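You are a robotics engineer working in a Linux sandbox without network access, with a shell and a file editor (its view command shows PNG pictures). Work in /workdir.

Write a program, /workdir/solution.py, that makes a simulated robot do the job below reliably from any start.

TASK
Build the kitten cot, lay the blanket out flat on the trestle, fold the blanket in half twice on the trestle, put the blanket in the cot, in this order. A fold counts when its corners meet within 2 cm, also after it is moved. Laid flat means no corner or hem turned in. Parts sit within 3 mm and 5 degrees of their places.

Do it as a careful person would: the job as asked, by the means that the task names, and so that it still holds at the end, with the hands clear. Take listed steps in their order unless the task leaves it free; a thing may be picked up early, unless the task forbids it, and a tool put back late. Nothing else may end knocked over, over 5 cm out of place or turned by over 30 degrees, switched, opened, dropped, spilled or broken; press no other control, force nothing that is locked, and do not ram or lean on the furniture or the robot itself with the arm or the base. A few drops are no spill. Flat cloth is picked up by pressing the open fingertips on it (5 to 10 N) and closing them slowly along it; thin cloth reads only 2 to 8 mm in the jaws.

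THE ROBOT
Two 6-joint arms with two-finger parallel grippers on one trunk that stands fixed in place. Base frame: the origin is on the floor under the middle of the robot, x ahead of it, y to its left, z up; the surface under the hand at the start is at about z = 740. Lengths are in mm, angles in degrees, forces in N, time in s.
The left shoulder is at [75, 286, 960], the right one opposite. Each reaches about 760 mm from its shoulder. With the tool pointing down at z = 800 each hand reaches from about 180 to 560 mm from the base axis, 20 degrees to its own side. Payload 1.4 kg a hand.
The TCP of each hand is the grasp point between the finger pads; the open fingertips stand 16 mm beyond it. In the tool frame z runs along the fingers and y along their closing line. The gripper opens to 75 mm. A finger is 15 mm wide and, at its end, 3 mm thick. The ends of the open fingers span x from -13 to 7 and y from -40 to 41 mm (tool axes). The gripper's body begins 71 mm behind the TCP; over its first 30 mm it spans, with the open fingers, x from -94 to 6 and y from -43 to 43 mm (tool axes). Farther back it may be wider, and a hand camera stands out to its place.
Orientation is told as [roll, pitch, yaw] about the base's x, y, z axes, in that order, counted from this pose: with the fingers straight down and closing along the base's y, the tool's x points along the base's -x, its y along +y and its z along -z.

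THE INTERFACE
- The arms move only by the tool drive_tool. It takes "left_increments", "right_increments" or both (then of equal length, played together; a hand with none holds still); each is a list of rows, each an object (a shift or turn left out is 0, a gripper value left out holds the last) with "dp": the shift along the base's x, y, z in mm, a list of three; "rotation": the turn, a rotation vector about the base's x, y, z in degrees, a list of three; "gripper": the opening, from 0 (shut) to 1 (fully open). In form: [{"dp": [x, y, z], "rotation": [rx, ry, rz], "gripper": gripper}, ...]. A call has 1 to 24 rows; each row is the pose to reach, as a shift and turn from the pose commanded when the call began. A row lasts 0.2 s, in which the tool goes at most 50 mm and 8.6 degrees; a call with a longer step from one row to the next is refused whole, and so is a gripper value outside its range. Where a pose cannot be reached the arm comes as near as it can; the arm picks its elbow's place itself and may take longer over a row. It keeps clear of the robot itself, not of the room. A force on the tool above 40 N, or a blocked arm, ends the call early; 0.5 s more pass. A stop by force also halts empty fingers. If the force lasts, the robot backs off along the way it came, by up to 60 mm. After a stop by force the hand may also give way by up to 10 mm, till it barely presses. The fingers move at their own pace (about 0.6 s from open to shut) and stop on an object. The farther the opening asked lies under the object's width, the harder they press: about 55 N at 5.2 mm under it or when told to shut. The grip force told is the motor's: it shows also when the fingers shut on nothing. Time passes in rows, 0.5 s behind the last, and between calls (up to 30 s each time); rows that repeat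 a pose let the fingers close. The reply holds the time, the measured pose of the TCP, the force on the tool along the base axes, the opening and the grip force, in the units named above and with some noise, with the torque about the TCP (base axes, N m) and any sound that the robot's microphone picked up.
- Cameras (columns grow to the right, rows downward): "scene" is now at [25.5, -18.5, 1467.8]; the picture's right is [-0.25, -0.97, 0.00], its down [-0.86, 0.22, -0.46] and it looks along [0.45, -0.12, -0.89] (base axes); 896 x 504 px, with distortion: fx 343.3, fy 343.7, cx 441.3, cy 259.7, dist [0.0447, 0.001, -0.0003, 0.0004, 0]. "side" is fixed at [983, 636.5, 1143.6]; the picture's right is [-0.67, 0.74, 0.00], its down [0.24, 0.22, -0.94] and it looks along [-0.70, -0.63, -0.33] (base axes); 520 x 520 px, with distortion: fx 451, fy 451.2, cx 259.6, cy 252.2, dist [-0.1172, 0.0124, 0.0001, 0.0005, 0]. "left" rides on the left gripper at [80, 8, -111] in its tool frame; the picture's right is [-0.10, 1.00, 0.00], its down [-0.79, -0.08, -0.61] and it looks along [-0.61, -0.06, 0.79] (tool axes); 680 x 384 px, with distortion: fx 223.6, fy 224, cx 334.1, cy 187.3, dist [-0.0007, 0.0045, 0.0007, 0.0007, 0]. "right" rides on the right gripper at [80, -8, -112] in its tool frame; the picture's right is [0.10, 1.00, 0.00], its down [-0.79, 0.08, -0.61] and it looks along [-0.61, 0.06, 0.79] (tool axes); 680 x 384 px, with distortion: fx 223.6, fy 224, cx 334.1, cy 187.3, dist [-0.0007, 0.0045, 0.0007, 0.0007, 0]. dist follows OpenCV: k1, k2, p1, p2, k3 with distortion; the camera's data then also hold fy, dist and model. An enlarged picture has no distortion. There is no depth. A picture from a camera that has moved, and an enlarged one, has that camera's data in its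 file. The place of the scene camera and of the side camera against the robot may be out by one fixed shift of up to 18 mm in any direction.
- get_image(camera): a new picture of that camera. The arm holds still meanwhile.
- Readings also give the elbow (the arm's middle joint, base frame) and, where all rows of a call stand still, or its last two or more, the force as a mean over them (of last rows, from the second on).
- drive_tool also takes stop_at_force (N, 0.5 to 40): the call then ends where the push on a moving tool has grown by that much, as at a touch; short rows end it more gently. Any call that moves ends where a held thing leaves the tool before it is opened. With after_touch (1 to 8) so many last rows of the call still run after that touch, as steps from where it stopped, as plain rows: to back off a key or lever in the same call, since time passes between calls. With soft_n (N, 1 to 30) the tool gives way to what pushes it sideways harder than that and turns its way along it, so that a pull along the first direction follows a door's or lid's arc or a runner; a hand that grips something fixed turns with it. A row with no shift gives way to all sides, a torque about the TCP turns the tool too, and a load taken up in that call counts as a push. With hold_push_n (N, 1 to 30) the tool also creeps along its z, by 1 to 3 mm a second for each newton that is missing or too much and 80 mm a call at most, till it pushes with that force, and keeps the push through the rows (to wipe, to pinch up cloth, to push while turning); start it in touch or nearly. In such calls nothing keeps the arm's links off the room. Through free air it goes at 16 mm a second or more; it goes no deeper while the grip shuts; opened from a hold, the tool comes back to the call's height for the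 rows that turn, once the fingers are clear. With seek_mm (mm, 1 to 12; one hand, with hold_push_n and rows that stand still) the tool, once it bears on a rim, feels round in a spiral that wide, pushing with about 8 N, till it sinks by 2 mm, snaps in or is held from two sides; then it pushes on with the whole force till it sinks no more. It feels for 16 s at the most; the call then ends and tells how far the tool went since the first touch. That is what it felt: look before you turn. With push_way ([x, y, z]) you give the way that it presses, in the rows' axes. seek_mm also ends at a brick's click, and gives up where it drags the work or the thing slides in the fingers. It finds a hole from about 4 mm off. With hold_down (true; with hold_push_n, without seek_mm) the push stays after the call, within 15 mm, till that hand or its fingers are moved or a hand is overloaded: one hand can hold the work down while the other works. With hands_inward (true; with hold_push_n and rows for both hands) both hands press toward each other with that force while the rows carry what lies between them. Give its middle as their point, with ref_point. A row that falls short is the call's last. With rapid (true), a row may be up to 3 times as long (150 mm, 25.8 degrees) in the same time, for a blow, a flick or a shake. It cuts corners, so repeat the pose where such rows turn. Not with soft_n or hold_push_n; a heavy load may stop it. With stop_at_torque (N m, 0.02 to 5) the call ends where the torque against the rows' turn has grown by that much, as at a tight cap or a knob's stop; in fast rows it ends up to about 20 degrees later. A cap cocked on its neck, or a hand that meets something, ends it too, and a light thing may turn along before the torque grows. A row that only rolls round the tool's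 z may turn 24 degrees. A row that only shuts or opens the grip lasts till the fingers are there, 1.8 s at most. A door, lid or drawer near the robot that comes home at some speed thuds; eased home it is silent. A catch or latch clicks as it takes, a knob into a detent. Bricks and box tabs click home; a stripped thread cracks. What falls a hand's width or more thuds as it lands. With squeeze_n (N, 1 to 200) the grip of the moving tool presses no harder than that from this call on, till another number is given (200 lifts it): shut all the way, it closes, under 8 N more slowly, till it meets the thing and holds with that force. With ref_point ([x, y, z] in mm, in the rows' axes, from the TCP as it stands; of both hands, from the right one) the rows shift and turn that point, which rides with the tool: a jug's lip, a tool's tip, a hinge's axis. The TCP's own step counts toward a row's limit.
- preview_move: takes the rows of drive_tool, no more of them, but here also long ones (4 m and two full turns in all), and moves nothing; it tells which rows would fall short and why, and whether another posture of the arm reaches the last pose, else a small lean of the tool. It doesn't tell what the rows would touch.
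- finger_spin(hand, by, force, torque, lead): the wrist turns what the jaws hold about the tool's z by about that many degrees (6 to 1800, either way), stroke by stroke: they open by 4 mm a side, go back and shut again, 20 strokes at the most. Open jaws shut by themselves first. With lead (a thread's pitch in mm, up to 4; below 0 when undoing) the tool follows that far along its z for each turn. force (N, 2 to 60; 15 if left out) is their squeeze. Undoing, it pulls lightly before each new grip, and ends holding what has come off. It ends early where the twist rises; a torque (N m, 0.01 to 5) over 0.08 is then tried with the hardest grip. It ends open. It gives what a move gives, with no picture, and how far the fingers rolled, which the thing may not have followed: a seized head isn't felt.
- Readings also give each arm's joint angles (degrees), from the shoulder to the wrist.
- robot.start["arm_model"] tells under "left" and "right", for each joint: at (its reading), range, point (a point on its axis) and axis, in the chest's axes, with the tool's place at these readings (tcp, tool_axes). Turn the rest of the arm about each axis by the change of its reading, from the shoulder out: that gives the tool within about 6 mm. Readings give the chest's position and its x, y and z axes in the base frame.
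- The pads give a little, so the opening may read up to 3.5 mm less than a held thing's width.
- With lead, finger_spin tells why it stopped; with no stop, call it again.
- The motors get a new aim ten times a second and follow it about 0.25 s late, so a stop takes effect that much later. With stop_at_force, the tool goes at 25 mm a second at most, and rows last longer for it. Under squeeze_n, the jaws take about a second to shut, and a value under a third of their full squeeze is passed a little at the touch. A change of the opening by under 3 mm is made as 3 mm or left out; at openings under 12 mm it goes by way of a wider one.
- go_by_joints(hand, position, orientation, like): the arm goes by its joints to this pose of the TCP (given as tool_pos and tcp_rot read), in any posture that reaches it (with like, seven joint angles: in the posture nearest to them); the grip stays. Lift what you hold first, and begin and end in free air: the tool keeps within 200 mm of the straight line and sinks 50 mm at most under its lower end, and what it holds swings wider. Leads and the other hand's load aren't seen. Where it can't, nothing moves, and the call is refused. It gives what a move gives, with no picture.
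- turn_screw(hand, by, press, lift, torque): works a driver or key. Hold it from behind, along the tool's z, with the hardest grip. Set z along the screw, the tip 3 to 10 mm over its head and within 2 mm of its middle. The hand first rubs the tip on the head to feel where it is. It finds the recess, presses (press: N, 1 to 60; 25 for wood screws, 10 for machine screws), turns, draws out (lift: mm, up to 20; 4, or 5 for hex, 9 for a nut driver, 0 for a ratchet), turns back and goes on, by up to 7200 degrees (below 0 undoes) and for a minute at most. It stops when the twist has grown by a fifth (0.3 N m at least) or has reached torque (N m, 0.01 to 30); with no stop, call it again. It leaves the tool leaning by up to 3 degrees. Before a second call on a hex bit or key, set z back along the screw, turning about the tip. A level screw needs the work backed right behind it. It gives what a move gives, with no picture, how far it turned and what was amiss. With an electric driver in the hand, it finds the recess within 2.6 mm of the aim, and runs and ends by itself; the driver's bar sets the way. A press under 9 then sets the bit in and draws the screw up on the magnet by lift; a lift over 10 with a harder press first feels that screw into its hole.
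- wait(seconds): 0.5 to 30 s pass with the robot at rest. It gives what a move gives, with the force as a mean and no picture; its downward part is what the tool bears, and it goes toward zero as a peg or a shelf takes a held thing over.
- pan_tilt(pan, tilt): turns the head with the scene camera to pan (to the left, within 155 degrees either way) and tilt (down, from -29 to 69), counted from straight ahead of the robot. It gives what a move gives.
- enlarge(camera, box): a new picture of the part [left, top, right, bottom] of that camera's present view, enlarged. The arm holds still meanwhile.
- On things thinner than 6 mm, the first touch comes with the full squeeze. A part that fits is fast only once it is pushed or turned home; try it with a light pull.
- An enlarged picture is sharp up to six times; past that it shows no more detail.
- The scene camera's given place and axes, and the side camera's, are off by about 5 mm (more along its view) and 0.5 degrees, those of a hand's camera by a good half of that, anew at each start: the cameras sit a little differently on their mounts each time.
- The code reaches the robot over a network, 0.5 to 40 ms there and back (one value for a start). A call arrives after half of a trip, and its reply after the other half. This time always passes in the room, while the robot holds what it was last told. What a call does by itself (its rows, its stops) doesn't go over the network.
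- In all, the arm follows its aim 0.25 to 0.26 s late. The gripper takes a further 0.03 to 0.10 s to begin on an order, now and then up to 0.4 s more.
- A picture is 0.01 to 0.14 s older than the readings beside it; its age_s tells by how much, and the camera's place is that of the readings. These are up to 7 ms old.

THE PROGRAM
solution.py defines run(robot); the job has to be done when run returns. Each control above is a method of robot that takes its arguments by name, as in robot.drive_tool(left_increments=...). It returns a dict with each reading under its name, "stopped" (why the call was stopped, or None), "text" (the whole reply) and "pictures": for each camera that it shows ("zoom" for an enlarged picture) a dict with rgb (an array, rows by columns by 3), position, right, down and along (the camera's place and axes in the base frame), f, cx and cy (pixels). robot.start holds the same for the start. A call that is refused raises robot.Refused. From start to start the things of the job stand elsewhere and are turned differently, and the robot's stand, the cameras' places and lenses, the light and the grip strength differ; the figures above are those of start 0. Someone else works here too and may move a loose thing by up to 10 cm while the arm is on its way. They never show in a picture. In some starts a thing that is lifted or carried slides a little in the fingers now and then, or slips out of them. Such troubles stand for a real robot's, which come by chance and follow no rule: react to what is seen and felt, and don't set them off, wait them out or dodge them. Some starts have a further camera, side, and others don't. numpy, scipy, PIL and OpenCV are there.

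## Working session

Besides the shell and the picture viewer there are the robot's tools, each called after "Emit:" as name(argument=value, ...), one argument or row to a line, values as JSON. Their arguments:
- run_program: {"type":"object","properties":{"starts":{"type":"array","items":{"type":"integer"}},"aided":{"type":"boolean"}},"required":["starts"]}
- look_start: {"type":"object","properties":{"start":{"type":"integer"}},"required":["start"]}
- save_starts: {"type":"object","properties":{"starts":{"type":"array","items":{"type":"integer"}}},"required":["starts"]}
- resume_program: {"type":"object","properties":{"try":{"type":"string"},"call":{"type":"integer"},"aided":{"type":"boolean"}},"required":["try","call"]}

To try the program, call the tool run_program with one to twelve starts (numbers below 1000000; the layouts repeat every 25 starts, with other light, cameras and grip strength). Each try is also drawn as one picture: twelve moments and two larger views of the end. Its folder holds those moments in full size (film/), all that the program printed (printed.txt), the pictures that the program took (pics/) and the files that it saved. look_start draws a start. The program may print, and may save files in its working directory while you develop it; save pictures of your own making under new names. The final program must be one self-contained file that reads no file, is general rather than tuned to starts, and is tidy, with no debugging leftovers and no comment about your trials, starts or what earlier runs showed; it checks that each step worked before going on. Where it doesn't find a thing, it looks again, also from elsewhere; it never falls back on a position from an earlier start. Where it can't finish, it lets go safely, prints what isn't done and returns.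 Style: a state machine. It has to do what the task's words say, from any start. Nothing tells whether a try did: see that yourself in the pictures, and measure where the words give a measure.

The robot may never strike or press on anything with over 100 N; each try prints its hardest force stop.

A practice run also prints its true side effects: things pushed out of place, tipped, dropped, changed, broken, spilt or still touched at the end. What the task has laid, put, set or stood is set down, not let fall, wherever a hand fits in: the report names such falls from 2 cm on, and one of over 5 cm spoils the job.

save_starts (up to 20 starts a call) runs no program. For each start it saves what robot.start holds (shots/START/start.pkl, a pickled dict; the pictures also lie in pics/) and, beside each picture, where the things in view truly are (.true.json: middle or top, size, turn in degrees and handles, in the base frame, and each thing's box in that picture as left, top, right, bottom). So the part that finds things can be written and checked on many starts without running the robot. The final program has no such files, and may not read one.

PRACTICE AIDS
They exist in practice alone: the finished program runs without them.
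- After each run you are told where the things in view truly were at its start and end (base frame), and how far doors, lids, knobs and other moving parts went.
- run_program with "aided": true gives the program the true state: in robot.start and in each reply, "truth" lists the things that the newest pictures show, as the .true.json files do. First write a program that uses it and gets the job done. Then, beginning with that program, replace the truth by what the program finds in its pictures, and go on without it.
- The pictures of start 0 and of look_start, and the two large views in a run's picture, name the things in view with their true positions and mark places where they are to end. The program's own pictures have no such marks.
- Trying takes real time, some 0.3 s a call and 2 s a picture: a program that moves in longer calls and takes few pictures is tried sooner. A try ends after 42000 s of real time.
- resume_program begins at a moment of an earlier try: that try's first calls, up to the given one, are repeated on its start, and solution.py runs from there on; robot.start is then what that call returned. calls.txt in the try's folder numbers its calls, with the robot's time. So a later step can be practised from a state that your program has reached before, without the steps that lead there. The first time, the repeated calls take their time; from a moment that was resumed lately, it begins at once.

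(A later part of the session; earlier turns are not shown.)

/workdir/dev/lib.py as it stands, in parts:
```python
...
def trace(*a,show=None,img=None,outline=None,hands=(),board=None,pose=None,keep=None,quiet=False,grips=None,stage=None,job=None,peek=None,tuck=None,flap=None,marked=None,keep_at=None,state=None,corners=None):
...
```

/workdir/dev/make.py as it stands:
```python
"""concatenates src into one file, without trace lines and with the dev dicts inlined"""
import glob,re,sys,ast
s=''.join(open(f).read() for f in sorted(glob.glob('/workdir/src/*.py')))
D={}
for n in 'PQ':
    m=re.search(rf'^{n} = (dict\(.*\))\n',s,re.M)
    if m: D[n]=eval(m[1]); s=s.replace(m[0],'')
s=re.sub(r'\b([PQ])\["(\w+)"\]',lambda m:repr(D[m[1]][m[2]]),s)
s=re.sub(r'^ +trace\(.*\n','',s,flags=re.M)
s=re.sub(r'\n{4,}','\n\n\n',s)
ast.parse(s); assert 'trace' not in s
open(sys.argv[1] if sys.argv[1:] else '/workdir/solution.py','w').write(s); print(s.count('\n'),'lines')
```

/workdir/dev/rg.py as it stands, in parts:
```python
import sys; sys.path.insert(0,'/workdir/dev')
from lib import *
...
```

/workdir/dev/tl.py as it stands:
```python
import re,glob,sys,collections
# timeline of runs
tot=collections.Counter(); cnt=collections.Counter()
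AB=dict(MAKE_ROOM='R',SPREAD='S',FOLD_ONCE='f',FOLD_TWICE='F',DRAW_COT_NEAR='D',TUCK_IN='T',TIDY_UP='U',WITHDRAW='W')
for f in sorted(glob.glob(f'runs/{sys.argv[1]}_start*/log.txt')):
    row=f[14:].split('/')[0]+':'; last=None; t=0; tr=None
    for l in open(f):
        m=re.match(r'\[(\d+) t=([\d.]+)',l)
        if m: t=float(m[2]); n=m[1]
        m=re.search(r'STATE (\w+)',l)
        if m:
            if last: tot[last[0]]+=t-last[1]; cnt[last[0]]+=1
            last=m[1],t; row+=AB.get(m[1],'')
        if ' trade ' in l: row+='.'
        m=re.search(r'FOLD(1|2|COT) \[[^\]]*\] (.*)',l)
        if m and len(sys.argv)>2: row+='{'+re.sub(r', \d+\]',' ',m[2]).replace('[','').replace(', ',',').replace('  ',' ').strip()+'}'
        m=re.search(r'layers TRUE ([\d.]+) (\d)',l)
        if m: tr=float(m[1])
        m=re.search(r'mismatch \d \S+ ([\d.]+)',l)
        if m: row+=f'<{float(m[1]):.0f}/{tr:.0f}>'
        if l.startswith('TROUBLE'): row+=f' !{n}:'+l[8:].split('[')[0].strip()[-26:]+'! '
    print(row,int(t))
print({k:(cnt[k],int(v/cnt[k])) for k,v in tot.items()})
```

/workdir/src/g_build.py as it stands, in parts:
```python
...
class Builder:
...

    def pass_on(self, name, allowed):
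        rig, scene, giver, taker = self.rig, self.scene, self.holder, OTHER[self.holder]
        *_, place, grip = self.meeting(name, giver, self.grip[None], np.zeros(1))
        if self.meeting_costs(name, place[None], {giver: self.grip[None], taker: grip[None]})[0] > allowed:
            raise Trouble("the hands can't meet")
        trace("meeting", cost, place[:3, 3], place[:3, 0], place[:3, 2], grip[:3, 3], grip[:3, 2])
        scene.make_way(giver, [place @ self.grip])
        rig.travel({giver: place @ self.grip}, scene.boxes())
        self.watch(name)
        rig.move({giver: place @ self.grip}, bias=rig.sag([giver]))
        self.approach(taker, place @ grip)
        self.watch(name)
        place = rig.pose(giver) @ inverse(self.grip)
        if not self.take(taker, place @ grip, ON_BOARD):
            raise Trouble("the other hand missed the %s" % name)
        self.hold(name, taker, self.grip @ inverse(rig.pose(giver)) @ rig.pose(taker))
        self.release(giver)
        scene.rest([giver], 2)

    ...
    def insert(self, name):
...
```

```bash
cd /workdir; cat runs/132_start400/printed.txt | head -20; grep -h TROUBLE runs/132_*/log.txt | cut -c1-200 | sort | uniq -c | sort -rn | head; grep -n "solids" src/*.py | head -20; python3 dev/tl.py 132 1
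```

```text
    110 TROUBLE name 'cost' is not defined [('pass_board', 120), ('pass_on', 391)]
      2 TROUBLE the blanket's corner is not in the picture [('check_bed', 232), ('quartered', 199), ('<genexpr>', 199), ('mismatch', 267), ('layer_corners', 56)]
      1 TROUBLE the fingers got no hold of the blanket [('spread', 176), ('spread', 391), ('take_by_the_tail', 335), ('grab', 285)]
src/b_shapes.py:192:def fill(picture, solids, scale=1.0):
src/b_shapes.py:193:    """The pixels that convex solids take up."""
src/b_shapes.py:195:    for solid in solids:
src/e_survey.py:177:        solids = [apply(pose, part * (1.02, 1.6, 1.03)) for name, pose in self.boards.items() if name not in subjects
src/e_survey.py:181:                solids.append(apply(rig.pose(hand), rig.load[hand][:, None, :3] + block(*[(-8, 8)] * 3)).reshape(-1, 3))
src/e_survey.py:183:        picture.hidden |= fill(picture, solids + ([] if camera in HANDS else [BEAM + 3 * EX]))
src/e_survey.py:188:        solids = [apply(pose, part) for part in BOARDS[name]]
src/e_survey.py:189:        picture = self.close_up([name], np.concatenate([apply(self.cot, COT_RIM), *solids]), hand)
src/e_survey.py:190:        seen, support = fit_shape([(picture, wooden(picture), COT)], self.cot, (25, 8), (1, 6), solids, 1.0)
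400: !61:name 'cost' is not defined!  !64:name 'cost' is not defined!  !65:name 'cost' is not defined!  !66:name 'cost' is not defined!  !68:name 'cost' is not defined!  !69:name 'cost' is not defined!  !70:name 'cost' is not defined!  !72:name 'cost' is not defined!  !73:name 'cost' is not defined!  !74:name 'cost' is not defined!  146
404: !58:name 'cost' is not defined!  !62:name 'cost' is not defined!  !63:name 'cost' is not defined!  !65:name 'cost' is not defined!  !66:name 'cost' is not defined!  !68:name 'cost' is not defined!  !70:name 'cost' is not defined!  !72:name 'cost' is not defined!  !74:name 'cost' is not defined!  !76:name 'cost' is not defined!  157
407: !60:name 'cost' is not defined!  !63:name 'cost' is not defined!  !64:name 'cost' is not defined!  !65:name 'cost' is not defined!  !67:name 'cost' is not defined!  !68:name 'cost' is not defined!  !69:name 'cost' is not defined!  !70:name 'cost' is not defined!  !72:name 'cost' is not defined!  !73:name 'cost' is not defined!  145
409: !60:name 'cost' is not defined!  !63:name 'cost' is not defined!  !64:name 'cost' is not defined!  !66:name 'cost' is not defined!  !67:name 'cost' is not defined!  !68:name 'cost' is not defined!  !70:name 'cost' is not defined!  !71:name 'cost' is not defined!  !72:name 'cost' is not defined!  !74:name 'cost' is not defined!  150
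412: !73:name 'cost' is not defined!  !76:name 'cost' is not defined!  !77:name 'cost' is not defined!  !78:name 'cost' is not defined!  !79:name 'cost' is not defined!  !81:name 'cost' is not defined!  !82:name 'cost' is not defined!  !83:name 'cost' is not defined!  !84:name 'cost' is not defined!  !85:name 'cost' is not defined!  162
414: !58:name 'cost' is not defined!  !61:name 'cost' is not defined!  !62:name 'cost' is not defined!  !63:name 'cost' is not defined!  !64:name 'cost' is not defined!  !65:name 'cost' is not defined!  !66:name 'cost' is not defined!  !67:name 'cost' is not defined!  !68:name 'cost' is not defined!  !69:name 'cost' is not defined!  143
415: !59:name 'cost' is not defined!  !64:name 'cost' is not defined!  !67:name 'cost' is not defined!  !70:name 'cost' is not defined!  !73:name 'cost' is not defined!  !76:name 'cost' is not defined!  !80:name 'cost' is not defined!  !81:name 'cost' is not defined!  !84:name 'cost' is not defined!  !88:name 'cost' is not defined!  167
416: !66:name 'cost' is not defined!  !71:name 'cost' is not defined!  !74:name 'cost' is not defined!  !76:name 'cost' is not defined!  !78:name 'cost' is not defined!  !80:name 'cost' is not defined!  !82:name 'cost' is not defined!  !84:name 'cost' is not defined!  !85:name 'cost' is not defined!  !87:name 'cost' is not defined!  163
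419: !58:name 'cost' is not defined!  !61:name 'cost' is not defined!  !62:name 'cost' is not defined!  !63:name 'cost' is not defined!  !65:name 'cost' is not defined!  !66:name 'cost' is not defined!  !67:name 'cost' is not defined!  !68:name 'cost' is not defined!  !69:name 'cost' is not defined!  !70:name 'cost' is not defined!  141
420: !56:name 'cost' is not defined!  !61:name 'cost' is not defined!  !65:name 'cost' is not defined!  !66:name 'cost' is not defined!  !70:name 'cost' is not defined!  !71:name 'cost' is not defined!  !75:name 'cost' is not defined!  !79:name 'cost' is not defined!  !83:name 'cost' is not defined!  !87:name 'cost' is not defined!  167
421:RS.Sf{A 22,-1 B 2,8}<21/22>S.Sf{A 17,1 B 5,2}<14/17><4/5>F{5,5 15,6 3,-15 max 24}<24/24>S..f{A 10,-10 B 2,-2}<14/14><13/3>F{2,1 1,0 -3,1 max 5}<5/5><30/0>DDT{13,4 18,-2 8,6 max 18} !517:rner is not in the picture!  !522:rner is not in the picture! RS !588:got no hold of the blanket! S.f{A 16,1 B 2,8}<17/16><1/8>F{4,8 9,7 -9,-1 max 19}<19/20><7/0>DDT<14/12><5/0>U{8,5 11,0 -2,-1 max 13}W 1660
422: !62:name 'cost' is not defined!  !65:name 'cost' is not defined!  !66:name 'cost' is not defined!  !68:name 'cost' is not defined!  !69:name 'cost' is not defined!  !70:name 'cost' is not defined!  !72:name 'cost' is not defined!  !73:name 'cost' is not defined!  !74:name 'cost' is not defined!  !76:name 'cost' is not defined!  154
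{'FETCH_BOARD': (13, 47), 'PASS_BOARD': (101, 3), 'INSERT_BOARD': (2, 44), 'CHECK_BOARD': (2, 4), 'MAKE_ROOM': (2, 22), 'INSPECT': (21, 2), 'SPREAD': (7, 102), 'FOLD_ONCE': (4, 31), 'CHECK_HALF': (4, 7), 'FOLD_TWICE': (3, 47), 'CHECK_QUARTER': (3, 6), 'DRAW_COT_NEAR': (4, 24), 'TUCK_IN': (2, 61), 'CHECK_BED': (3, 4), 'TIDY_UP': (1, 62)}
```

```bash
cd /workdir && sed -n 389,392p src/g_build.py && python3 - <<'EOF'
import sys,re; sys.path.insert(0,'/workdir/dev')
s=open('/workdir/src/g_build.py').read().split('\n')
i=next(k for k,l in enumerate(s) if 'def pass_on' in l)
for k in range(i,i+12):
    if 'trace(' in s[k] and 'cost' in s[k]: s[k]=s[k].replace('cost, ',''); print(s[k])
open('/workdir/src/g_build.py','w').write('\n'.join(s))
EOF
cat > dev/undef.py <<'EOF'
import dis,glob,builtins,sys,types
def check(src,name):
    code=compile(src,name,'exec'); g={'trace':lambda *a,**k:0}; exec(code,g)
    def walk(c):
        for i in dis.get_instructions(c):
            if i.opname=='LOAD_GLOBAL' and i.argval not in g and not hasattr(builtins,i.argval): print(name,'UNDEFINED',i.argval,'in',c.co_name)
        for k in c.co_consts:
            if isinstance(k,types.CodeType): walk(k)
    walk(code); print(name,'checked')
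check(''.join(open(f).read() for f in sorted(glob.glob('/workdir/src/*.py'))),'dev')
check(open('/tmp/final.py').read(),'final')
EOF
python3 dev/make.py /tmp/final.py; python3 dev/undef.py; grep -n "STATE CHECK_BED" -A12 runs/132_start421/log.txt | cut -c1-220 | head -40; ls runs/132_start421/pics | awk -F_ '$1>510 && $1<524'
```

```text
        if self.meeting_costs(name, place[None], {giver: self.grip[None], taker: grip[None]})[0] > allowed:
            raise Trouble("the hands can't meet")
        trace("meeting", cost, place[:3, 3], place[:3, 0], place[:3, 2], grip[:3, 3], grip[:3, 2])
        scene.make_way(giver, [place @ self.grip])
        trace("meeting", place[:3, 3], place[:3, 0], place[:3, 2], grip[:3, 3], grip[:3, 2])
2851 lines
dev UNDEFINED PEEK in pinch
dev UNDEFINED why in run
dev checked
final checked
393:[515 t=1101.1 r=3099] STATE CHECK_BED 
394-[516 t=1101.1 r=3100] blanket 0.30 TRUE [[490, -395, 792], [495, -408, 811], [489, -413, 814], [496, -403, 826]] 0.26 d064_blanket.jpg
395-[517 t=1101.1 r=3101] cot [ 408.5 -275.5  740. ] -88.13 0.96 
396-[517 t=1101.1 r=3101] bed [-120.5  -98.8   48. ] [146.5 118.7  48. ] 0.95 
397-[517 t=1101.1 r=3101] peer right 2.96 [ 495.7 -355.4  884.2] [ 0.1 -0.2 -1. ] 
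398-Could not check that the blanket lies folded in the cot: the blanket's corner is not in the picture.
399-TROUBLE the blanket's corner is not in the picture [('check_bed', 232), ('quartered', 199), ('<genexpr>', 199), ('mismatch', 267), ('layer_corners', 56)]
400-checkpoint 519
401:[519 t=1103.8 r=3103] STATE CHECK_BED 
402-[521 t=1105.6 r=3106] blanket 0.30 TRUE [[490, -395, 792], [495, -408, 811], [489, -413, 814], [496, -403, 826]] 0.26 d065_blanket.jpg
403-[522 t=1105.6 r=3107] cot [ 408.4 -275.5  740. ] -88.12 0.97 
404-[522 t=1105.6 r=3107] bed [-120.4  -98.6   48. ] [146.5 118.8  48. ] 0.95 
405-[522 t=1105.6 r=3107] peer right 2.89 [ 495.6 -355.8  884.2] [ 0.1 -0.2 -1. ] 
406-Could not check that the blanket lies folded in the cot: the blanket's corner is not in the picture.
407-TROUBLE the blanket's corner is not in the picture [('check_bed', 232), ('quartered', 199), ('<genexpr>', 199), ('mismatch', 267), ('layer_corners', 56)]
408-checkpoint 524
409-[524 t=1107.7 r=3108] STATE INSPECT 
410-[526 t=1109.8 r=3111] blanket 0.29 TRUE [[490, -395, 792], [495, -408, 811], [489, -413, 814], [496, -403, 826]] 0.26 d066_blanket.jpg
411-checkpoint 526
412-[526 t=1109.8 r=3111] STATE MAKE_ROOM 
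413-[527 t=1109.8 r=3112] cot [ 408.5 -275.4  740. ] -88.10 0.96 
--
558:[737 t=1590.9 r=4804] STATE CHECK_BED 
559-[739 t=1593.0 r=4807] blanket 0.29 TRUE [[507, -437, 793], [508, -449, 794], [514, -447, 777], [509, -439, 771]] 0.26 d090_blanket.jpg
560-[740 t=1593.0 r=4808] cot [ 409.6 -307.5  740.1] -90.87 0.97 
561-[740 t=1593.0 r=4808] bed [-128.8 -100.2   47.9] [136.8 107.7  48. ] 0.93 
562-[740 t=1593.0 r=4808] peer right 3.17 [ 485.1 -383.6  884.2] [ 0.1 -0.2 -1. ] 
563-[742 t=1596.2 r=4810] layers TRUE 12.21 4 slant [-0.  0.] d091_layers.jpg
564-[742 t=1596.2 r=4810] mismatch 4 134.13 13.67 
565-[742 t=1596.2 r=4810] peer right 2.87 [ 362.9 -380.9  885.4] [ 0.1 -0.3 -1. ] 
566-[744 t=1598.3 r=4812] layers TRUE 0 0 slant [0.1 0. ] d092_layers.jpg
567-[744 t=1598.3 r=4812] mismatch 4 44.13 4.93 
568-checkpoint 744
569-[744 t=1598.3 r=4812] STATE TIDY_UP 
570-[745 t=1598.3 r=4813] cot [ 409.6 -307.3  740.1] -90.83 0.97 
515_zoom.json
515_zoom.png
516_zoom.json
516_zoom.png
518_zoom.json
518_zoom.png
```

Emit:
run_program(
  starts=[400,404,407,409,412,414,415,416,419,420,422,405],
  aided=true,
)

```text
start 400: the program ran to its end; ended at 1847 s after 843 calls; force stops 0; side effects: none; picture: runs/133_start400/film.png
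truly, at the start (base frame, mm): headboard middle [354.0, 291.0, 820.0], turned 15.0 degrees; footboard middle [367.0, 243.0, 781.0], turned 15.0 degrees; blanket middle [349.0, -56.0, 763.0], its own corners [[323.0, 18.0, 747.0], [434.0, 46.0, 752.0], [327.0, -59.0, 794.0], [191.0, -143.0, 743.0]], 22% lying open; trestle top [530.0, 0.0, 740.0], turned -90.0 degrees; cot top [385.0, -420.0, 768.0], turned -90.0 degrees; board rack middle [361.0, 267.0, 753.0], turned 15.0 degrees; kitten cot middle [385.0, -420.0, 782.0], turned -90.0 degrees; cot leaflet middle [740.0, 116.0, 873.0], turned -100.0 degrees
truly, at the end (base frame, mm): headboard middle [574.0, -470.0, 843.0], turned -89.0 degrees; footboard middle [230.0, -476.0, 803.0], turned -89.0 degrees; blanket middle [415.0, 59.0, 752.0], its own corners [[531.0, -57.0, 749.0], [520.0, -50.0, 743.0], [507.0, -41.0, 765.0], [518.0, -60.0, 763.0]], 26% lying open; trestle top [530.0, 0.0, 740.0], turned -90.0 degrees; cot top [402.0, -473.0, 768.0], turned -89.0 degrees; cot leaflet middle [774.0, 119.0, 873.0], turned -95.0 degrees; kitten cot middle [402.0, -473.0, 782.0], turned -89.0 degrees

start 404: the program ran to its end; ended at 646 s after 343 calls; force stops 0; side effects: none; picture: runs/133_start404/film.png
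truly, at the start (base frame, mm): headboard middle [493.0, 247.0, 820.0], turned -26.0 degrees; footboard middle [471.0, 202.0, 781.0], turned -26.0 degrees; blanket middle [419.0, -7.0, 761.0], its own corners [[394.0, 79.0, 743.0], [541.0, 69.0, 753.0], [489.0, -196.0, 743.0], [244.0, -32.0, 743.0]], 30% lying open; trestle top [580.0, -50.0, 740.0], turned -90.0 degrees; cot top [435.0, -470.0, 768.0], turned -90.0 degrees; kitten cot middle [435.0, -470.0, 782.0], turned -90.0 degrees; board rack middle [482.0, 224.0, 753.0], turned -26.0 degrees
truly, at the end (base frame, mm): headboard middle [612.0, -467.0, 843.0], turned -92.0 degrees; footboard middle [268.0, -455.0, 803.0], turned -92.0 degrees; blanket middle [449.0, -470.0, 779.0], its own corners [[538.0, -582.0, 791.0], [544.0, -593.0, 785.0], [547.0, -596.0, 773.0], [533.0, -587.0, 771.0]], 25% lying open; trestle top [580.0, -50.0, 740.0], turned -90.0 degrees; cot top [439.0, -461.0, 768.0], turned -92.0 degrees

start 407: the program ran to its end; ended at 709 s after 369 calls; force stops 0; side effects: none; picture: runs/133_start407/film.png
truly, at the start (base frame, mm): headboard middle [397.0, 224.0, 820.0], turned -14.0 degrees; footboard middle [384.0, 175.0, 781.0], turned -14.0 degrees; blanket middle [460.0, -151.0, 763.0], its own corners [[419.0, -65.0, 760.0], [515.0, -27.0, 756.0], [447.0, -177.0, 804.0], [308.0, -254.0, 743.0]], 24% lying open; trestle top [580.0, -150.0, 740.0], turned -90.0 degrees; cot top [435.0, -570.0, 768.0], turned -90.0 degrees; board rack middle [391.0, 199.0, 753.0], turned -14.0 degrees; kitten cot middle [435.0, -570.0, 782.0], turned -90.0 degrees
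truly, at the end (base frame, mm): headboard middle [605.0, -555.0, 843.0], turned -89.0 degrees; footboard middle [260.0, -561.0, 803.0], turned -89.0 degrees; blanket middle [443.0, -569.0, 780.0], its own corners [[544.0, -684.0, 790.0], [544.0, -689.0, 782.0], [544.0, -681.0, 777.0], [542.0, -678.0, 771.0]], 25% lying open; trestle top [580.0, -150.0, 740.0], turned -90.0 degrees; cot top [432.0, -558.0, 768.0], turned -89.0 degrees

start 409: the program ran to its end; ended at 1654 s after 743 calls; force stops 0; side effects: none; picture: runs/133_start409/film.png
truly, at the start (base frame, mm): headboard middle [361.0, 245.0, 820.0], turned 12.0 degrees; footboard middle [371.0, 196.0, 781.0], turned 12.0 degrees; blanket middle [426.0, -223.0, 765.0], its own corners [[401.0, -138.0, 743.0], [542.0, -142.0, 745.0], [389.0, -215.0, 781.0], [243.0, -272.0, 744.0]], 22% lying open; trestle top [580.0, -150.0, 740.0], turned -90.0 degrees; cot top [435.0, -570.0, 768.0], turned -90.0 degrees; board rack middle [366.0, 221.0, 753.0], turned 12.0 degrees; kitten cot middle [435.0, -570.0, 782.0], turned -90.0 degrees
truly, at the end (base frame, mm): headboard middle [597.0, -551.0, 843.0], turned -86.0 degrees; footboard middle [254.0, -574.0, 803.0], turned -86.0 degrees; blanket middle [433.0, -571.0, 781.0], its own corners [[526.0, -683.0, 771.0], [534.0, -685.0, 778.0], [535.0, -688.0, 784.0], [531.0, -679.0, 795.0]], 25% lying open; trestle top [580.0, -150.0, 740.0], turned -90.0 degrees; cot top [426.0, -563.0, 768.0], turned -86.0 degrees

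start 412: the program ran to its end; ended at 1740 s after 767 calls; force stops 0; side effects: none; picture: runs/133_start412/film.png
truly, at the start (base frame, mm): headboard middle [432.0, 232.0, 820.0], turned 12.0 degrees; footboard middle [443.0, 183.0, 781.0], turned 12.0 degrees; blanket middle [467.0, -175.0, 764.0], its own corners [[423.0, -102.0, 755.0], [554.0, -69.0, 751.0], [430.0, -196.0, 776.0], [301.0, -252.0, 743.0]], 22% lying open; trestle top [630.0, -100.0, 740.0], turned -90.0 degrees; cot top [485.0, -520.0, 768.0], turned -90.0 degrees; board rack middle [437.0, 207.0, 753.0], turned 12.0 degrees; kitten cot middle [485.0, -520.0, 782.0], turned -90.0 degrees
truly, at the end (base frame, mm): headboard middle [641.0, -526.0, 843.0], turned -76.0 degrees; footboard middle [308.0, -612.0, 803.0], turned -76.0 degrees; blanket middle [465.0, -38.0, 743.0], its own corners [[272.0, 221.0, 752.0], [639.0, 203.0, 743.0], [649.0, -299.0, 747.0], [266.0, -284.0, 762.0]], 99% lying open; trestle top [630.0, -100.0, 740.0], turned -90.0 degrees; cot top [474.0, -568.0, 768.0], turned -76.0 degrees; board rack middle [438.0, 410.0, 753.0], turned 12.0 degrees; kitten cot middle [474.0, -568.0, 782.0], turned -76.0 degrees

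start 414: the program ran to its end; ended at 1817 s after 842 calls; force stops 0; side effects: none; picture: runs/133_start414/film.png
truly, at the start (base frame, mm): headboard middle [433.0, 381.0, 820.0], turned 6.0 degrees; footboard middle [438.0, 331.0, 781.0], turned 6.0 degrees; blanket middle [411.0, -113.0, 765.0], its own corners [[376.0, -31.0, 760.0], [502.0, -15.0, 758.0], [389.0, -144.0, 819.0], [246.0, -182.0, 743.0]], 23% lying open; trestle top [580.0, -50.0, 740.0], turned -90.0 degrees; cot top [435.0, -470.0, 768.0], turned -90.0 degrees; board rack middle [435.0, 356.0, 753.0], turned 6.0 degrees; kitten cot middle [435.0, -470.0, 782.0], turned -90.0 degrees
truly, at the end (base frame, mm): headboard middle [602.0, -521.0, 843.0], turned -82.0 degrees; footboard middle [262.0, -569.0, 803.0], turned -82.0 degrees; blanket middle [414.0, 62.0, 751.0], its own corners [[493.0, -56.0, 762.0], [498.0, -75.0, 763.0], [502.0, -68.0, 750.0], [499.0, -65.0, 744.0]], 26% lying open; trestle top [580.0, -50.0, 740.0], turned -90.0 degrees; cot leaflet middle [772.0, 57.0, 873.0], turned -86.0 degrees; kitten cot middle [432.0, -546.0, 782.0], turned -82.0 degrees

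start 415: the program ran to its end; ended at 1779 s after 790 calls; force stops 0; side effects: none; picture: runs/133_start415/film.png
truly, at the start (base frame, mm): headboard middle [535.0, 315.0, 820.0], turned -15.0 degrees; footboard middle [522.0, 266.0, 781.0], turned -15.0 degrees; blanket middle [447.0, -144.0, 764.0], its own corners [[411.0, -68.0, 752.0], [541.0, -49.0, 754.0], [413.0, -164.0, 788.0], [279.0, -216.0, 743.0]], 22% lying open; trestle top [630.0, -100.0, 740.0], turned -90.0 degrees; cot top [485.0, -520.0, 768.0], turned -90.0 degrees; board rack middle [529.0, 290.0, 753.0], turned -15.0 degrees; kitten cot middle [485.0, -520.0, 782.0], turned -90.0 degrees
truly, at the end (base frame, mm): headboard middle [644.0, -529.0, 843.0], turned -78.0 degrees; footboard middle [307.0, -601.0, 803.0], turned -78.0 degrees; blanket middle [446.0, 61.0, 752.0], its own corners [[527.0, -72.0, 743.0], [533.0, -69.0, 748.0], [533.0, -73.0, 757.0], [527.0, -43.0, 778.0]], 27% lying open; trestle top [630.0, -100.0, 740.0], turned -90.0 degrees; cot top [476.0, -565.0, 768.0], turned -78.0 degrees; cot leaflet middle [834.0, -58.0, 873.0], turned -86.0 degrees; board rack middle [528.0, 424.0, 753.0], turned -15.0 degrees

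start 416: the program ran to its end; ended at 1762 s after 805 calls; force stops 0; side effects: none; picture: runs/133_start416/film.png
truly, at the start (base frame, mm): headboard middle [420.0, 360.0, 820.0], turned -15.0 degrees; footboard middle [408.0, 312.0, 781.0], turned -15.0 degrees; blanket middle [416.0, 75.0, 765.0], its own corners [[394.0, 155.0, 743.0], [506.0, 173.0, 753.0], [376.0, 68.0, 774.0], [251.0, 5.0, 743.0]], 22% lying open; trestle top [580.0, 50.0, 740.0], turned -90.0 degrees; cot top [435.0, -370.0, 768.0], turned -90.0 degrees; board rack middle [414.0, 336.0, 753.0], turned -15.0 degrees; kitten cot middle [435.0, -370.0, 782.0], turned -90.0 degrees
truly, at the end (base frame, mm): headboard middle [646.0, -471.0, 843.0], turned -91.0 degrees; footboard middle [302.0, -467.0, 803.0], turned -91.0 degrees; blanket middle [376.0, 71.0, 752.0], its own corners [[470.0, -47.0, 743.0], [472.0, -50.0, 748.0], [467.0, -63.0, 756.0], [468.0, -42.0, 763.0]], 26% lying open; trestle top [580.0, 50.0, 740.0], turned -90.0 degrees; cot top [474.0, -470.0, 768.0], turned -91.0 degrees; cot leaflet middle [792.0, 23.0, 873.0], turned -89.0 degrees; kitten cot middle [474.0, -470.0, 782.0], turned -91.0 degrees

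start 419: the program ran to its end; ended at 1770 s after 833 calls; force stops 0; side effects: none; picture: runs/133_start419/film.png
truly, at the start (base frame, mm): headboard middle [404.0, 193.0, 820.0], turned -30.0 degrees; footboard middle [379.0, 150.0, 781.0], turned -30.0 degrees; blanket middle [398.0, -301.0, 765.0], its own corners [[341.0, -239.0, 743.0], [469.0, -193.0, 751.0], [357.0, -332.0, 790.0], [228.0, -377.0, 746.0]], 21% lying open; trestle top [580.0, -250.0, 740.0], turned -90.0 degrees; cot top [435.0, -670.0, 768.0], turned -90.0 degrees; board rack middle [392.0, 171.0, 753.0], turned -30.0 degrees; kitten cot middle [435.0, -670.0, 782.0], turned -90.0 degrees
truly, at the end (base frame, mm): headboard middle [584.0, -641.0, 843.0], turned -82.0 degrees; footboard middle [244.0, -690.0, 803.0], turned -82.0 degrees; blanket middle [424.0, 41.0, 752.0], its own corners [[518.0, -97.0, 746.0], [507.0, -69.0, 764.0], [510.0, -75.0, 743.0], [515.0, -81.0, 748.0]], 26% lying open; trestle top [580.0, -250.0, 740.0], turned -90.0 degrees; cot top [414.0, -665.0, 768.0], turned -82.0 degrees; cot leaflet middle [806.0, -133.0, 873.0], turned -79.0 degrees; board rack middle [401.0, 379.0, 753.0], turned 0.0 degrees

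start 420: the program ran to its end; ended at 287 s after 219 calls; force stops 0; side effects: none; picture: runs/133_start420/film.png
truly, at the start (base frame, mm): headboard middle [459.0, 240.0, 820.0], turned -1.0 degrees; footboard middle [459.0, 190.0, 781.0], turned -1.0 degrees; blanket middle [468.0, -118.0, 764.0], its own corners [[424.0, -38.0, 761.0], [531.0, -1.0, 754.0], [441.0, -159.0, 811.0], [295.0, -192.0, 743.0]], 24% lying open; trestle top [630.0, -100.0, 740.0], turned -90.0 degrees; cot top [485.0, -520.0, 768.0], turned -90.0 degrees; board rack middle [459.0, 215.0, 753.0], turned -1.0 degrees
truly, at the end (base frame, mm): headboard middle [645.0, -521.0, 843.0], turned -77.0 degrees; footboard middle [308.0, -572.0, 834.0], turned -75.0 degrees; blanket middle [468.0, -118.0, 764.0], its own corners [[424.0, -38.0, 761.0], [531.0, -1.0, 754.0], [441.0, -159.0, 811.0], [295.0, -192.0, 743.0]], 24% lying open; trestle top [630.0, -100.0, 740.0], turned -90.0 degrees; cot top [478.0, -560.0, 768.0], turned -77.0 degrees

start 422: the program ran to its end; ended at 1913 s after 893 calls; force stops 0; side effects: none; picture: runs/133_start422/film.png
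truly, at the start (base frame, mm): headboard middle [476.0, 365.0, 820.0], turned 3.0 degrees; footboard middle [479.0, 315.0, 781.0], turned 3.0 degrees; blanket middle [464.0, 49.0, 764.0], its own corners [[435.0, 127.0, 743.0], [582.0, 124.0, 749.0], [436.0, 60.0, 787.0], [286.0, 17.0, 745.0]], 21% lying open; trestle top [580.0, 50.0, 740.0], turned -90.0 degrees; cot top [435.0, -370.0, 768.0], turned -90.0 degrees; board rack middle [478.0, 340.0, 753.0], turned 3.0 degrees; kitten cot middle [435.0, -370.0, 782.0], turned -90.0 degrees
truly, at the end (base frame, mm): headboard middle [736.0, -465.0, 843.0], turned -88.0 degrees; footboard middle [392.0, -474.0, 803.0], turned -89.0 degrees; blanket middle [370.0, 53.0, 752.0], its own corners [[438.0, -77.0, 743.0], [440.0, -81.0, 748.0], [444.0, -82.0, 762.0], [440.0, -72.0, 773.0]], 26% lying open; trestle top [580.0, 50.0, 740.0], turned -90.0 degrees; cot top [564.0, -470.0, 768.0], turned -88.0 degrees; board rack middle [476.0, 407.0, 753.0], turned 4.0 degrees; cot leaflet middle [777.0, 50.0, 873.0], turned -88.0 degrees

start 405: the program ran to its end; ended at 1500 s after 754 calls; force stops 0; side effects: none; picture: runs/133_start405/film.png
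truly, at the start (base frame, mm): headboard middle [437.0, 333.0, 820.0], turned 25.0 degrees; footboard middle [459.0, 287.0, 781.0], turned 25.0 degrees; blanket middle [459.0, 56.0, 764.0], its own corners [[414.0, 122.0, 743.0], [558.0, 147.0, 755.0], [442.0, 23.0, 809.0], [294.0, -7.0, 743.0]], 24% lying open; trestle top [580.0, 50.0, 740.0], turned -90.0 degrees; cot top [435.0, -370.0, 768.0], turned -90.0 degrees; board rack middle [448.0, 310.0, 753.0], turned 25.0 degrees; kitten cot middle [435.0, -370.0, 782.0], turned -90.0 degrees
truly, at the end (base frame, mm): headboard middle [599.0, -369.0, 843.0], turned -91.0 degrees; footboard middle [254.0, -364.0, 803.0], turned -91.0 degrees; blanket middle [440.0, -372.0, 779.0], its own corners [[531.0, -485.0, 792.0], [531.0, -500.0, 793.0], [533.0, -495.0, 779.0], [535.0, -486.0, 772.0]], 26% lying open; trestle top [580.0, 50.0, 740.0], turned -90.0 degrees; cot top [426.0, -367.0, 768.0], turned -91.0 degrees
```

```bash
cd /workdir; df -h . | tail -1; python3 dev/tl.py 133 1
```

```text
/dev/vda        252G   24G   58G  30% /
400: !19:se is now the measured one! RS...Sf{A 5,-13 B 4,6}<15/14><0/7>F !313:se is now the measured one! S....... !451:e of the blanket was found! S.f{A 9,-12 B 0,20}S.Sf{A 6,-6 B 1,5}<12/8><1/5>F{0,4 10,0 -13,-5 max 24}<24/24>S..f{A 12,-14 B 2,12}<18/18><1/12>F !727:se is now the measured one! S..f{A 17,3 B 9,10}<18/18><2/14>F{9,10 10,-3 -11,-12 max 28}<28/29> 1847
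404: !24:a pose was out of reach! RS.f{A 14,5 B 1,12}<16/15><6/12>F{5,18 0,20 -6,5 max 20}<16/20><18/0>DDT{9,14 6,11 -5,5 max 16}<17/16><7/0>U{9,14 6,11 -5,5 max 16}W 645
405:RS.Sf{A 13,0 B 2,0}<11/13><0/2>F{1,0 22,4 4,-6 max 22}<19/22>S..Sf{A 11,1 B 1,-3}<4/11>S.f{A 14,-1 B 5,-3}<16/14><10/6>F{5,-3 15,-8 -7,-16 max 23}<25/24>SSf{A 10,-1 B 1,-1}<10/10><9/1>F{1,4 8,2 -6,-5 max 15}<17/16><13/0>DDT{9,-2 14,-5 -1,-4 max 15}<17/15><2/0>U{9,-2 14,-4 -1,-4 max 15}W 1498
407:RS.SSf{A 14,-4 B -3,0}<15/14><11/3>F{2,8 6,12 5,4 max 13}<9/13><25/0>DDT{3,2 10,1 6,2 max 10}<6/10><5/0>U{3,2 11,1 6,2 max 11}W 707
409:RS.f{A 12,-7 B 3,7}<15/13><1/7>F{1,7 21,3 2,0 max 21}<21/21>SSf{A 12,-1 B 2,9}<11/12><2/9>F{3,9 24,6 -6,-2 max 30}<31/30>S.....f{A 12,-1 B 1,14}<12/12><2/14>F{1,15 18,12 -5,-3 max 27}<29/27>Sf{A 15,-5 B 1,2}<15/16><13/2>F{5,9 8,15 -5,1 max 19}<21/19>S.f{A 16,-4 B 3,5}<16/16><1/6>F{2,4 3,6 -4,-9 max 17}<18/17><42/0>DDT{2,7 5,8 -5,4 max 10}<13/11><4/0>U{3,8 6,9 -4,5 max 10}W 1652
412:RS.S..S.f{A 12,1 B 0,20}S.f{A 8,-12 B 3,10}<19/14>S.SSSf{A 13,-5 B 3,5}<14/14><1/6>F{2,5 13,5 -9,-9 max 25}<27/25>S....... !651:e of the blanket was found! S.SSSS 1740
414:RS.Sf{A 15,-6 B 4,2}<25/16>S.f{A 8,-4 B -3,4}<14/9><4/5>F{1,12 16,12 -1,3 max 20}<21/20>S.f{A 12,1 B 8,8}<12/12><1/11>F{6,7 17,6 -2,-10 max 24}<24/24>S.f{A 13,-2 B 5,7}<12/13><1/9>F{4,7 20,8 -1,-5 max 25}<27/25>S....Sf{A 17,3 B 13,-1}<16/17><1/13>F{11,-1 10,-2 -7,-11 max 20}<22/21>S...f{A 16,0 B 4,3}<14/16><1/5>F{3,3 10,0 -9,-6 max 19}<22/20> 1816
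415:RS.SSf{A 8,-11 B 1,9}<14/14><2/9>F{0,8 20,0 1,-4 max 21}<22/21>S..Sf{A 9,-16 B -4,3}<18/18><8/5>F{-3,3 10,-9 -9,-1 max 20}<25/21>S.....f{A 12,-6 B 1,10}<14/14><1/10>F{1,9 19,0 2,0 max 20}<22/20>S..f{A 17,-5 B 4,11}<20/18>S...Sf{A 9,-8 B -4,6}<13/12><6/7>F{-3,6 1,6 -29,-1 max 30}<39/31> 1779
416:RS.SSf{A 14,-20 B 3,-9}<30/24>S.f{A 19,-6 B 11,10}<21/20>S.Sf{A 18,-8 B 12,-1}<19/20>S.f{A 9,-9 B -17,0}S.f{A 10,-14 B 1,-2}<17/17><2/2>F{0,-1 18,-14 -1,-15 max 22}<21/23>S...SSf{A 19,-20 B 3,7}<28/28>S.f{A 9,-4 B 5,-2}<10/10><5/5>F{3,2 16,-3 -5,-2 max 21}<21/21> 1762
419:RS.f{A 14,11 B 2,20}S.f{A 16,3 B 6,15}<12/16><2/16>F{4,15 17,6 -5,-2 max 23}<24/23>S....SSSSf{A 13,-5 B -1,7}<15/14><1/7>F{-1,7 18,17 6,7 max 25}<16/25><56/0>S..f{A 19,-2 B 3,5}<20/19>S...Sf{A 12,4 B 8,6}<14/12><1/9>F{6,5 22,9 -6,-3 max 30}<32/30> 1770
420: !115:does not go into the posts!  !127:does not go into the posts!  !139:does not go into the posts!  !151:does not go into the posts!  !163:does not go into the posts!  !175:does not go into the posts!  !187:does not go into the posts!  !199:does not go into the posts!  !211:does not go into the posts!  270
422:RS...Sf{A 19,0 B 10,18}<18/19><1/21>F{9,17 -2,8 -1,-3 max 22}<22/22>S.f{A 9,-7 B 9,3}<11/11><0/9>F{6,1 21,-1 0,0 max 21}<22/21>S....SSf{A 9,-8 B -3,-1}<12/12><14/3>F{2,8 19,3 -3,6 max 22}<24/22>S.f{A 17,-2 B 6,16}<18/17><0/17>F{3,14 0,7 -5,-7 max 22}<21/22>S.f{A 8,-8 B -6,5}S.f{A 13,-9 B 2,2}<16/16><7/3>F{4,2 1,10 -7,4 max 11}<14/11><33/0>D 1895
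{'FETCH_BOARD': (25, 34), 'PASS_BOARD': (56, 10), 'INSERT_BOARD': (32, 39), 'CHECK_BOARD': (23, 3), 'MAKE_ROOM': (11, 38), 'INSPECT': (187, 2), 'SPREAD': (87, 108), 'FOLD_ONCE': (48, 32), 'CHECK_HALF': (48, 4), 'FOLD_TWICE': (34, 48), 'CHECK_QUARTER': (27, 4), 'DRAW_COT_NEAR': (8, 23), 'TUCK_IN': (4, 59), 'CHECK_BED': (4, 4), 'TIDY_UP': (4, 46)}
```

```bash
cd /workdir && awk '/STATE INSERT_BOARD/{n++} n>=2' runs/133_start420/log.txt | grep -v checkpoint | cut -c1-210 | head -90; grep -n "def insert\b" -A62 src/g_build.py | grep -v "trace("
```

```text
[85 t=158.2 r=305] STATE INSERT_BOARD 
[87 t=161.9 r=310] cot [ 464.9 -556.   740. ] -76.31 0.98 
[87 t=161.9 r=311] lookout 5.05 [-343.8  259.   173.9] 50.89 -25.50 
[91 t=171.1 r=324] view 0.85 [ 4.9 -1.8 -3.2] [-0.4  0.4 -0.6] 
[91 t=171.1 r=324] board footboard 0.91 [-2.5  1.5 -0.8] [0.2 0.3 0.5] ERR [-0.6  1.3  0.5] -0.55 d016_board.jpg
[92 t=171.1 r=325] state [-4.1 -0.3 96.6 -4.1  1.8 92.4] TRUE [-2.9 -0.8 94. ] 1.00 1 
[95 t=173.1 r=328] view 0.86 [ 5.  -2.1 -3.4] [-0.5  0.5 -0.6] 
[95 t=173.1 r=328] board footboard 0.92 [ -1.9 -12.2   0.9] [-0.3 -0.2 -0.7] ERR [-3.8  0.9  0.8] -0.94 d017_board.jpg
[96 t=174.2 r=329] feet [32.2 16.6 56.1 32.1 17.7 62.8] 
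[97 t=175.2 r=330] feet [22.2  5.1 65.2 22.2  5.8 59.6] 
[98 t=175.9 r=331] feet [26.1  9.6 65.5 26.1 10.5 66.1] 
[99 t=176.7 r=332] feet [22.1  7.4 68.4 22.1  8.6 64.8] 
[102 t=180.4 r=339] view 0.86 [ 5.  -2.1 -3.5] [-0.5  0.5 -0.6] 
[102 t=180.4 r=339] board footboard 0.94 [ -1.5 -12.3   0.9] [-0.3 -0.9 -0.5] ERR [-3.7  1.3  0.9] -0.23 d018_board.jpg
[102 t=180.4 r=339] lookout 5.29 [-368.   242.   250.9] 52.07 -25.49 
[105 t=183.0 r=344] view 0.96 [ 2.3 -4.2 -6.6] [-0.8  0.6 -0.9] 
[105 t=183.0 r=345] board footboard 0.88 [ -1.6 -12.4   0.9] [-0.  -0.6 -0.5] ERR [-3.5  1.2  1.2] -0.18 d019_board.jpg
[106 t=183.0 r=346] board footboard 1.00 [ 27.6  -7.9 -29.5] [-0.1 -0.5 -0.5] ERR [ 24.5   6.8 -30. ] -0.19 d020_board.jpg
[107 t=183.0 r=347] state [44.6 -0.2 32.6 44.5 -1.2 25.3] TRUE [21.  -8.3 59. ] 0.00 2 
[109 t=186.2 r=351] cot [ 465.  -556.1  740. ] -76.34 0.98 
[111 t=186.2 r=353] view 0.94 [ 1.1 -3.  -5.8] [-0.8  0.7 -0.9] 
[111 t=186.2 r=353] board footboard 0.97 [-23.    7.2  26.4] [ 0.5 -1.1  0.2] ERR [ 1.6  1.6 -0.1] -0.75 d021_board.jpg
[111 t=186.2 r=353] lookout 4.50 [-351.2  324.8  213.2] 46.05 -8.19 
[114 t=189.1 r=358] view 0.95 [ 1.7  3.8 -5.4] [-0.6  0.7 -0. ] 
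[114 t=189.1 r=358] board footboard 0.94 [-24.7   6.7  27.1] [ 0.2 -1.   0.3] ERR [-0.   1.4  0.5] -0.73 d022_board.jpg
[115 t=189.1 r=359] board footboard 1.00 [-24.6   5.7  32. ] [ 0.6 -2.7 -0.1] ERR [-0.3  0.4  5.4] -1.06 d023_board.jpg
Could not slide the boards into the cot's posts: the footboard does not go into the posts.
TROUBLE the footboard does not go into the posts [('insert_board', 124), ('insert', 516)]
[118 t=192.6 r=362] STATE PASS_BOARD 
[118 t=192.6 r=362] STATE INSERT_BOARD 
[120 t=193.7 r=364] cot [ 464.9 -555.9  740. ] -76.35 0.97 
[120 t=193.7 r=365] lookout 4.70 [-420.2  344.3  224.4] 57.37 -9.75 
[123 t=196.4 r=369] view 0.85 [ 1.5  4.1 -4.9] [0.1 0.9 0.1] 
[123 t=196.4 r=370] board footboard 0.95 [-25.6   5.8  29.4] [ 0.3 -1.2  0.2] ERR [-0.3  1.1  2.1] -0.59 d024_board.jpg
[123 t=196.4 r=370] lookout 4.81 [-370.9  401.9  317.6] 48.97 -5.61 
[126 t=199.0 r=375] view 0.95 [ 1.9  5.9 -5.5] [-0.7  0.5  0.3] 
[126 t=199.0 r=375] board footboard 0.92 [-27.9   5.6  28.9] [-0.  -0.7  0.3] ERR [-2.4  1.2  1.6] -0.46 d025_board.jpg
[127 t=199.0 r=376] board footboard 0.96 [-24.2   5.7  30.1] [ 0.4 -2.1  0.1] ERR [0.5 1.  2.8] -0.75 d026_board.jpg
Could not slide the boards into the cot's posts: the footboard does not go into the posts.
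TROUBLE the footboard does not go into the posts [('insert_board', 124), ('insert', 516)]
[130 t=203.0 r=380] STATE PASS_BOARD 
[130 t=203.0 r=380] STATE INSERT_BOARD 
[132 t=204.0 r=383] cot [ 464.9 -556.   740. ] -76.35 0.96 
[132 t=204.0 r=383] lookout 4.62 [-381.7  297.3  157.9] 53.71 -16.36 
[135 t=206.6 r=387] view 0.86 [ 4.9 -1.  -3.1] [-0.5  0.5 -0.5] 
[135 t=206.6 r=387] board footboard 0.94 [-24.6   6.2  28.1] [ 0.4 -1.   0.3] ERR [0.6 1.7 0.9] -0.58 d027_board.jpg
[135 t=206.6 r=388] lookout 4.65 [-404.7  351.2  256.6] 55.60 -6.44 
[138 t=209.0 r=392] view 0.96 [ 4.7  5.3 -4.2] [-0.4  0.4  0.5] 
[138 t=209.0 r=392] board footboard 0.92 [-27.7   5.8  28.9] [-0.  -0.7  0.4] ERR [-2.3  1.5  1.7] -0.48 d028_board.jpg
[139 t=209.0 r=393] board footboard 0.95 [-24.6   5.7  30.6] [ 0.4 -2.1  0.1] ERR [-0.1  1.2  3.4] -0.76 d029_board.jpg
Could not slide the boards into the cot's posts: the footboard does not go into the posts.
TROUBLE the footboard does not go into the posts [('insert_board', 124), ('insert', 516)]
[142 t=212.9 r=397] STATE PASS_BOARD 
[142 t=212.9 r=397] STATE INSERT_BOARD 
[144 t=213.7 r=399] cot [ 465. -556.  740.] -76.34 0.97 
[144 t=213.7 r=399] lookout 4.51 [-373.7  283.   171.8] 48.55 -16.26 
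[147 t=216.5 r=404] view 0.73 [ 4.  -0.6 -4.9] [-0.8  0.7 -0.3] 
[147 t=216.5 r=404] board footboard 0.92 [-28.    6.6  28.2] [-0.2 -0.8  0.6] ERR [-2.9  1.7  1.1] -0.45 d030_board.jpg
[147 t=216.5 r=404] lookout 4.72 [-365.4  359.8  201.6] 45.33 -7.21 
[150 t=218.7 r=408] view 0.87 [ 2.   4.1 -4.8] [-0.5  0.7 -0.1] 
[150 t=218.7 r=408] board footboard 0.91 [-25.9   7.2  27.8] [ 0.2 -0.9  0.5] ERR [0.2 1.6 0.6] -0.50 d031_board.jpg
[151 t=218.7 r=409] board footboard 0.95 [-26.8   6.2  33.2] [ 0.5 -2.4  0.2] ERR [-1.6  0.5  6. ] -0.77 d032_board.jpg
Could not slide the boards into the cot's posts: the footboard does not go into the posts.
TROUBLE the footboard does not go into the posts [('insert_board', 124), ('insert', 516)]
[154 t=222.6 r=414] STATE PASS_BOARD 
[154 t=222.6 r=414] STATE INSERT_BOARD 
[156 t=223.4 r=415] cot [ 465.  -555.9  740. ] -76.34 0.96 
[156 t=223.4 r=416] lookout 4.44 [-354.3  320.2  261.6] 53.33 -6.36 
[159 t=225.5 r=419] view 0.95 [ 3.4 -1.4 -3.8] [-0.5  0.4 -0.4] 
[159 t=225.5 r=419] board footboard 0.93 [-27.1   5.8  28.6] [ 0.  -0.8  0.4] ERR [-2.   0.8  1. ] -0.51 d033_board.jpg
[159 t=225.5 r=420] lookout 4.70 [-387.1  390.2  262.7] 51.36 -5.61 
[162 t=227.5 r=423] view 0.94 [ 1.5  3.9 -6.3] [-0.4  0.6 -0. ] 
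[162 t=227.5 r=423] board footboard 0.91 [-26.2   6.   28.8] [ 0.3 -0.8  0.4] ERR [-1.   0.9  1.2] -0.52 d034_board.jpg
[163 t=227.5 r=424] board footboard 0.96 [-24.3   5.7  30.5] [ 0.4 -2.2  0.1] ERR [0.  0.5 2.9] -0.79 d035_board.jpg
Could not slide the boards into the cot's posts: the footboard does not go into the posts.
TROUBLE the footboard does not go into the posts [('insert_board', 124), ('insert', 516)]
[166 t=231.4 r=428] STATE PASS_BOARD 
[166 t=231.4 r=428] STATE INSERT_BOARD 
[168 t=232.2 r=430] cot [ 464.9 -555.9  740. ] -76.36 0.96 
[168 t=232.2 r=430] lookout 4.47 [-367.   308.6  183.8] 49.56 -12.78 
[171 t=234.6 r=435] view 0.79 [ 2.9 -2.5 -5.5] [-0.4  0.5 -0.8] 
[171 t=234.6 r=435] board footboard 0.90 [-26.4   7.2  28.1] [ 0.1 -0.9  0.5] ERR [-0.  1.  1.] -0.51 d036_board.jpg
[171 t=234.6 r=435] lookout 4.67 [-417.3  334.2  227.1] 58.18 -9.90 
[174 t=236.5 r=439] view 0.86 [ 1.   2.  -5.2] [-0.6  0.5 -0.7] 
[174 t=236.5 r=439] board footboard 0.87 [-26.6   7.1  28.8] [ 0.2 -1.   0.5] ERR [-0.3  0.9  1.7] -0.52 d037_board.jpg
[175 t=236.5 r=440] board footboard 0.94 [-26.7   6.3  33.4] [ 0.5 -2.5  0.2] ERR [-1.3 -0.   6.3] -0.80 d038_board.jpg
Could not slide the boards into the cot's posts: the footboard does not go into the posts.
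TROUBLE the footboard does not go into the posts [('insert_board', 124), ('insert', 516)]
[178 t=240.4 r=444] STATE PASS_BOARD 
[178 t=240.4 r=444] STATE INSERT_BOARD 
508:    def insert(self, name):
509-        rig, scene, hand = self.rig, self.scene, self.holder
510-        scene.make_way(hand, [scene.cot @ SEATS[name] @ self.grip])
511-        rig.travel({hand: scene.cot @ SEATS[name] @ tilted(1, 0, 40, 40) @ self.grip}, scene.boxes())
512-        scene.find_cot()
513-        rig.stay([hand], bias=rig.sag([hand]), more=True)
514-        self.post_lookout(name)
515-        if not self.slide_in(name):
516-            raise Trouble("the %s does not go into the posts" % name)
517-        self.holder, self.placed, scene.boards[name] = None, True, scene.cot @ SEATS[name]
518-        scene.rest([OTHER[hand]], 2)
519-        self.release(hand)
520-
521-    def check_seat(self, name):
522-        scene = self.scene
523-        scene.step_aside(HANDS, apply(scene.boards[name], board_points(name, 45)))
524-        scene.find_cot()
525-        seat = scene.cot @ SEATS[name]
526-        pose = scene.see_board(name, seat, ((0.5, 5, 0.3), (2, 0.7, 10)))
527-        if pose is None:
528-            raise Trouble("the %s is not in its posts" % name)
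529-        scene.boards[name] = pose
531-        if np.less(apart(pose, seat), (9, 3.5)).all():
532-            scene.seated.append(name)
533-            scene.boards[name], self.placed = seat, False
534-
535-    def lift_clear(self):
536-        """Eases off and lifts the held board higher than the posts."""
537-        rig, hand = self.rig, self.holder
538-        rig.move({hand: rig.pose(hand)}, {hand: 0}, bias=unbiased([hand]))
539-        for _ in range(3):
540-            lack = TABLE_Z + POST_TOP + 35 - apply(rig.pose(hand), rig.load[hand][:, :3])[:, 2].min()
541-            if lack > 0:
542-                rig.move({hand: shift((lack + 8) * EZ) @ rig.goal[hand]}, pace=0.3)
543-
544-    def back_off(self):
545-        """Frees the hands that hold no board, and lifts a held board clear."""
546-        if self.holder and self.rig.gap(self.holder) < 4:
547-            self.holder = None
548-        for hand in sorted(HANDS, key=lambda hand: hand == self.holder):
549-            with contextlib.suppress(Trouble):
550-                if hand == self.holder:
551-                    self.lift_clear()
552-                elif self.rig.gap(hand) < JAWS + 5:
553-                    self.release(hand)
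554-
555-    def put_back(self, name):
556-        """Stands the held board in the rack again or, failing that, sets it down where it is."""
557-        rig, hand = self.rig, self.holder
558-        poses = self.scene.rack @ RACK_SLOT[name] @ frame(about(2, np.array([0, np.pi]))) @ self.grip
559-        with contextlib.suppress(Trouble):
560-            for pose in poses[rig.solve(hand, poses)[1] > 3][:1]:
561-                self.scene.make_way(hand, [pose])
562-                rig.travel({hand: shift(50 * EZ) @ pose}, self.scene.boxes())
563-                rig.settle([hand])
564-        with contextlib.suppress(Trouble):
565-            lowest = apply(rig.goal[hand], rig.load[hand][:, :3])[:, 2].min()
566-            rig.move({hand: shift((TABLE_Z + 8 - lowest) * EZ) @ rig.goal[hand]}, stop_at_force=15)
567-        self.release(hand)
```

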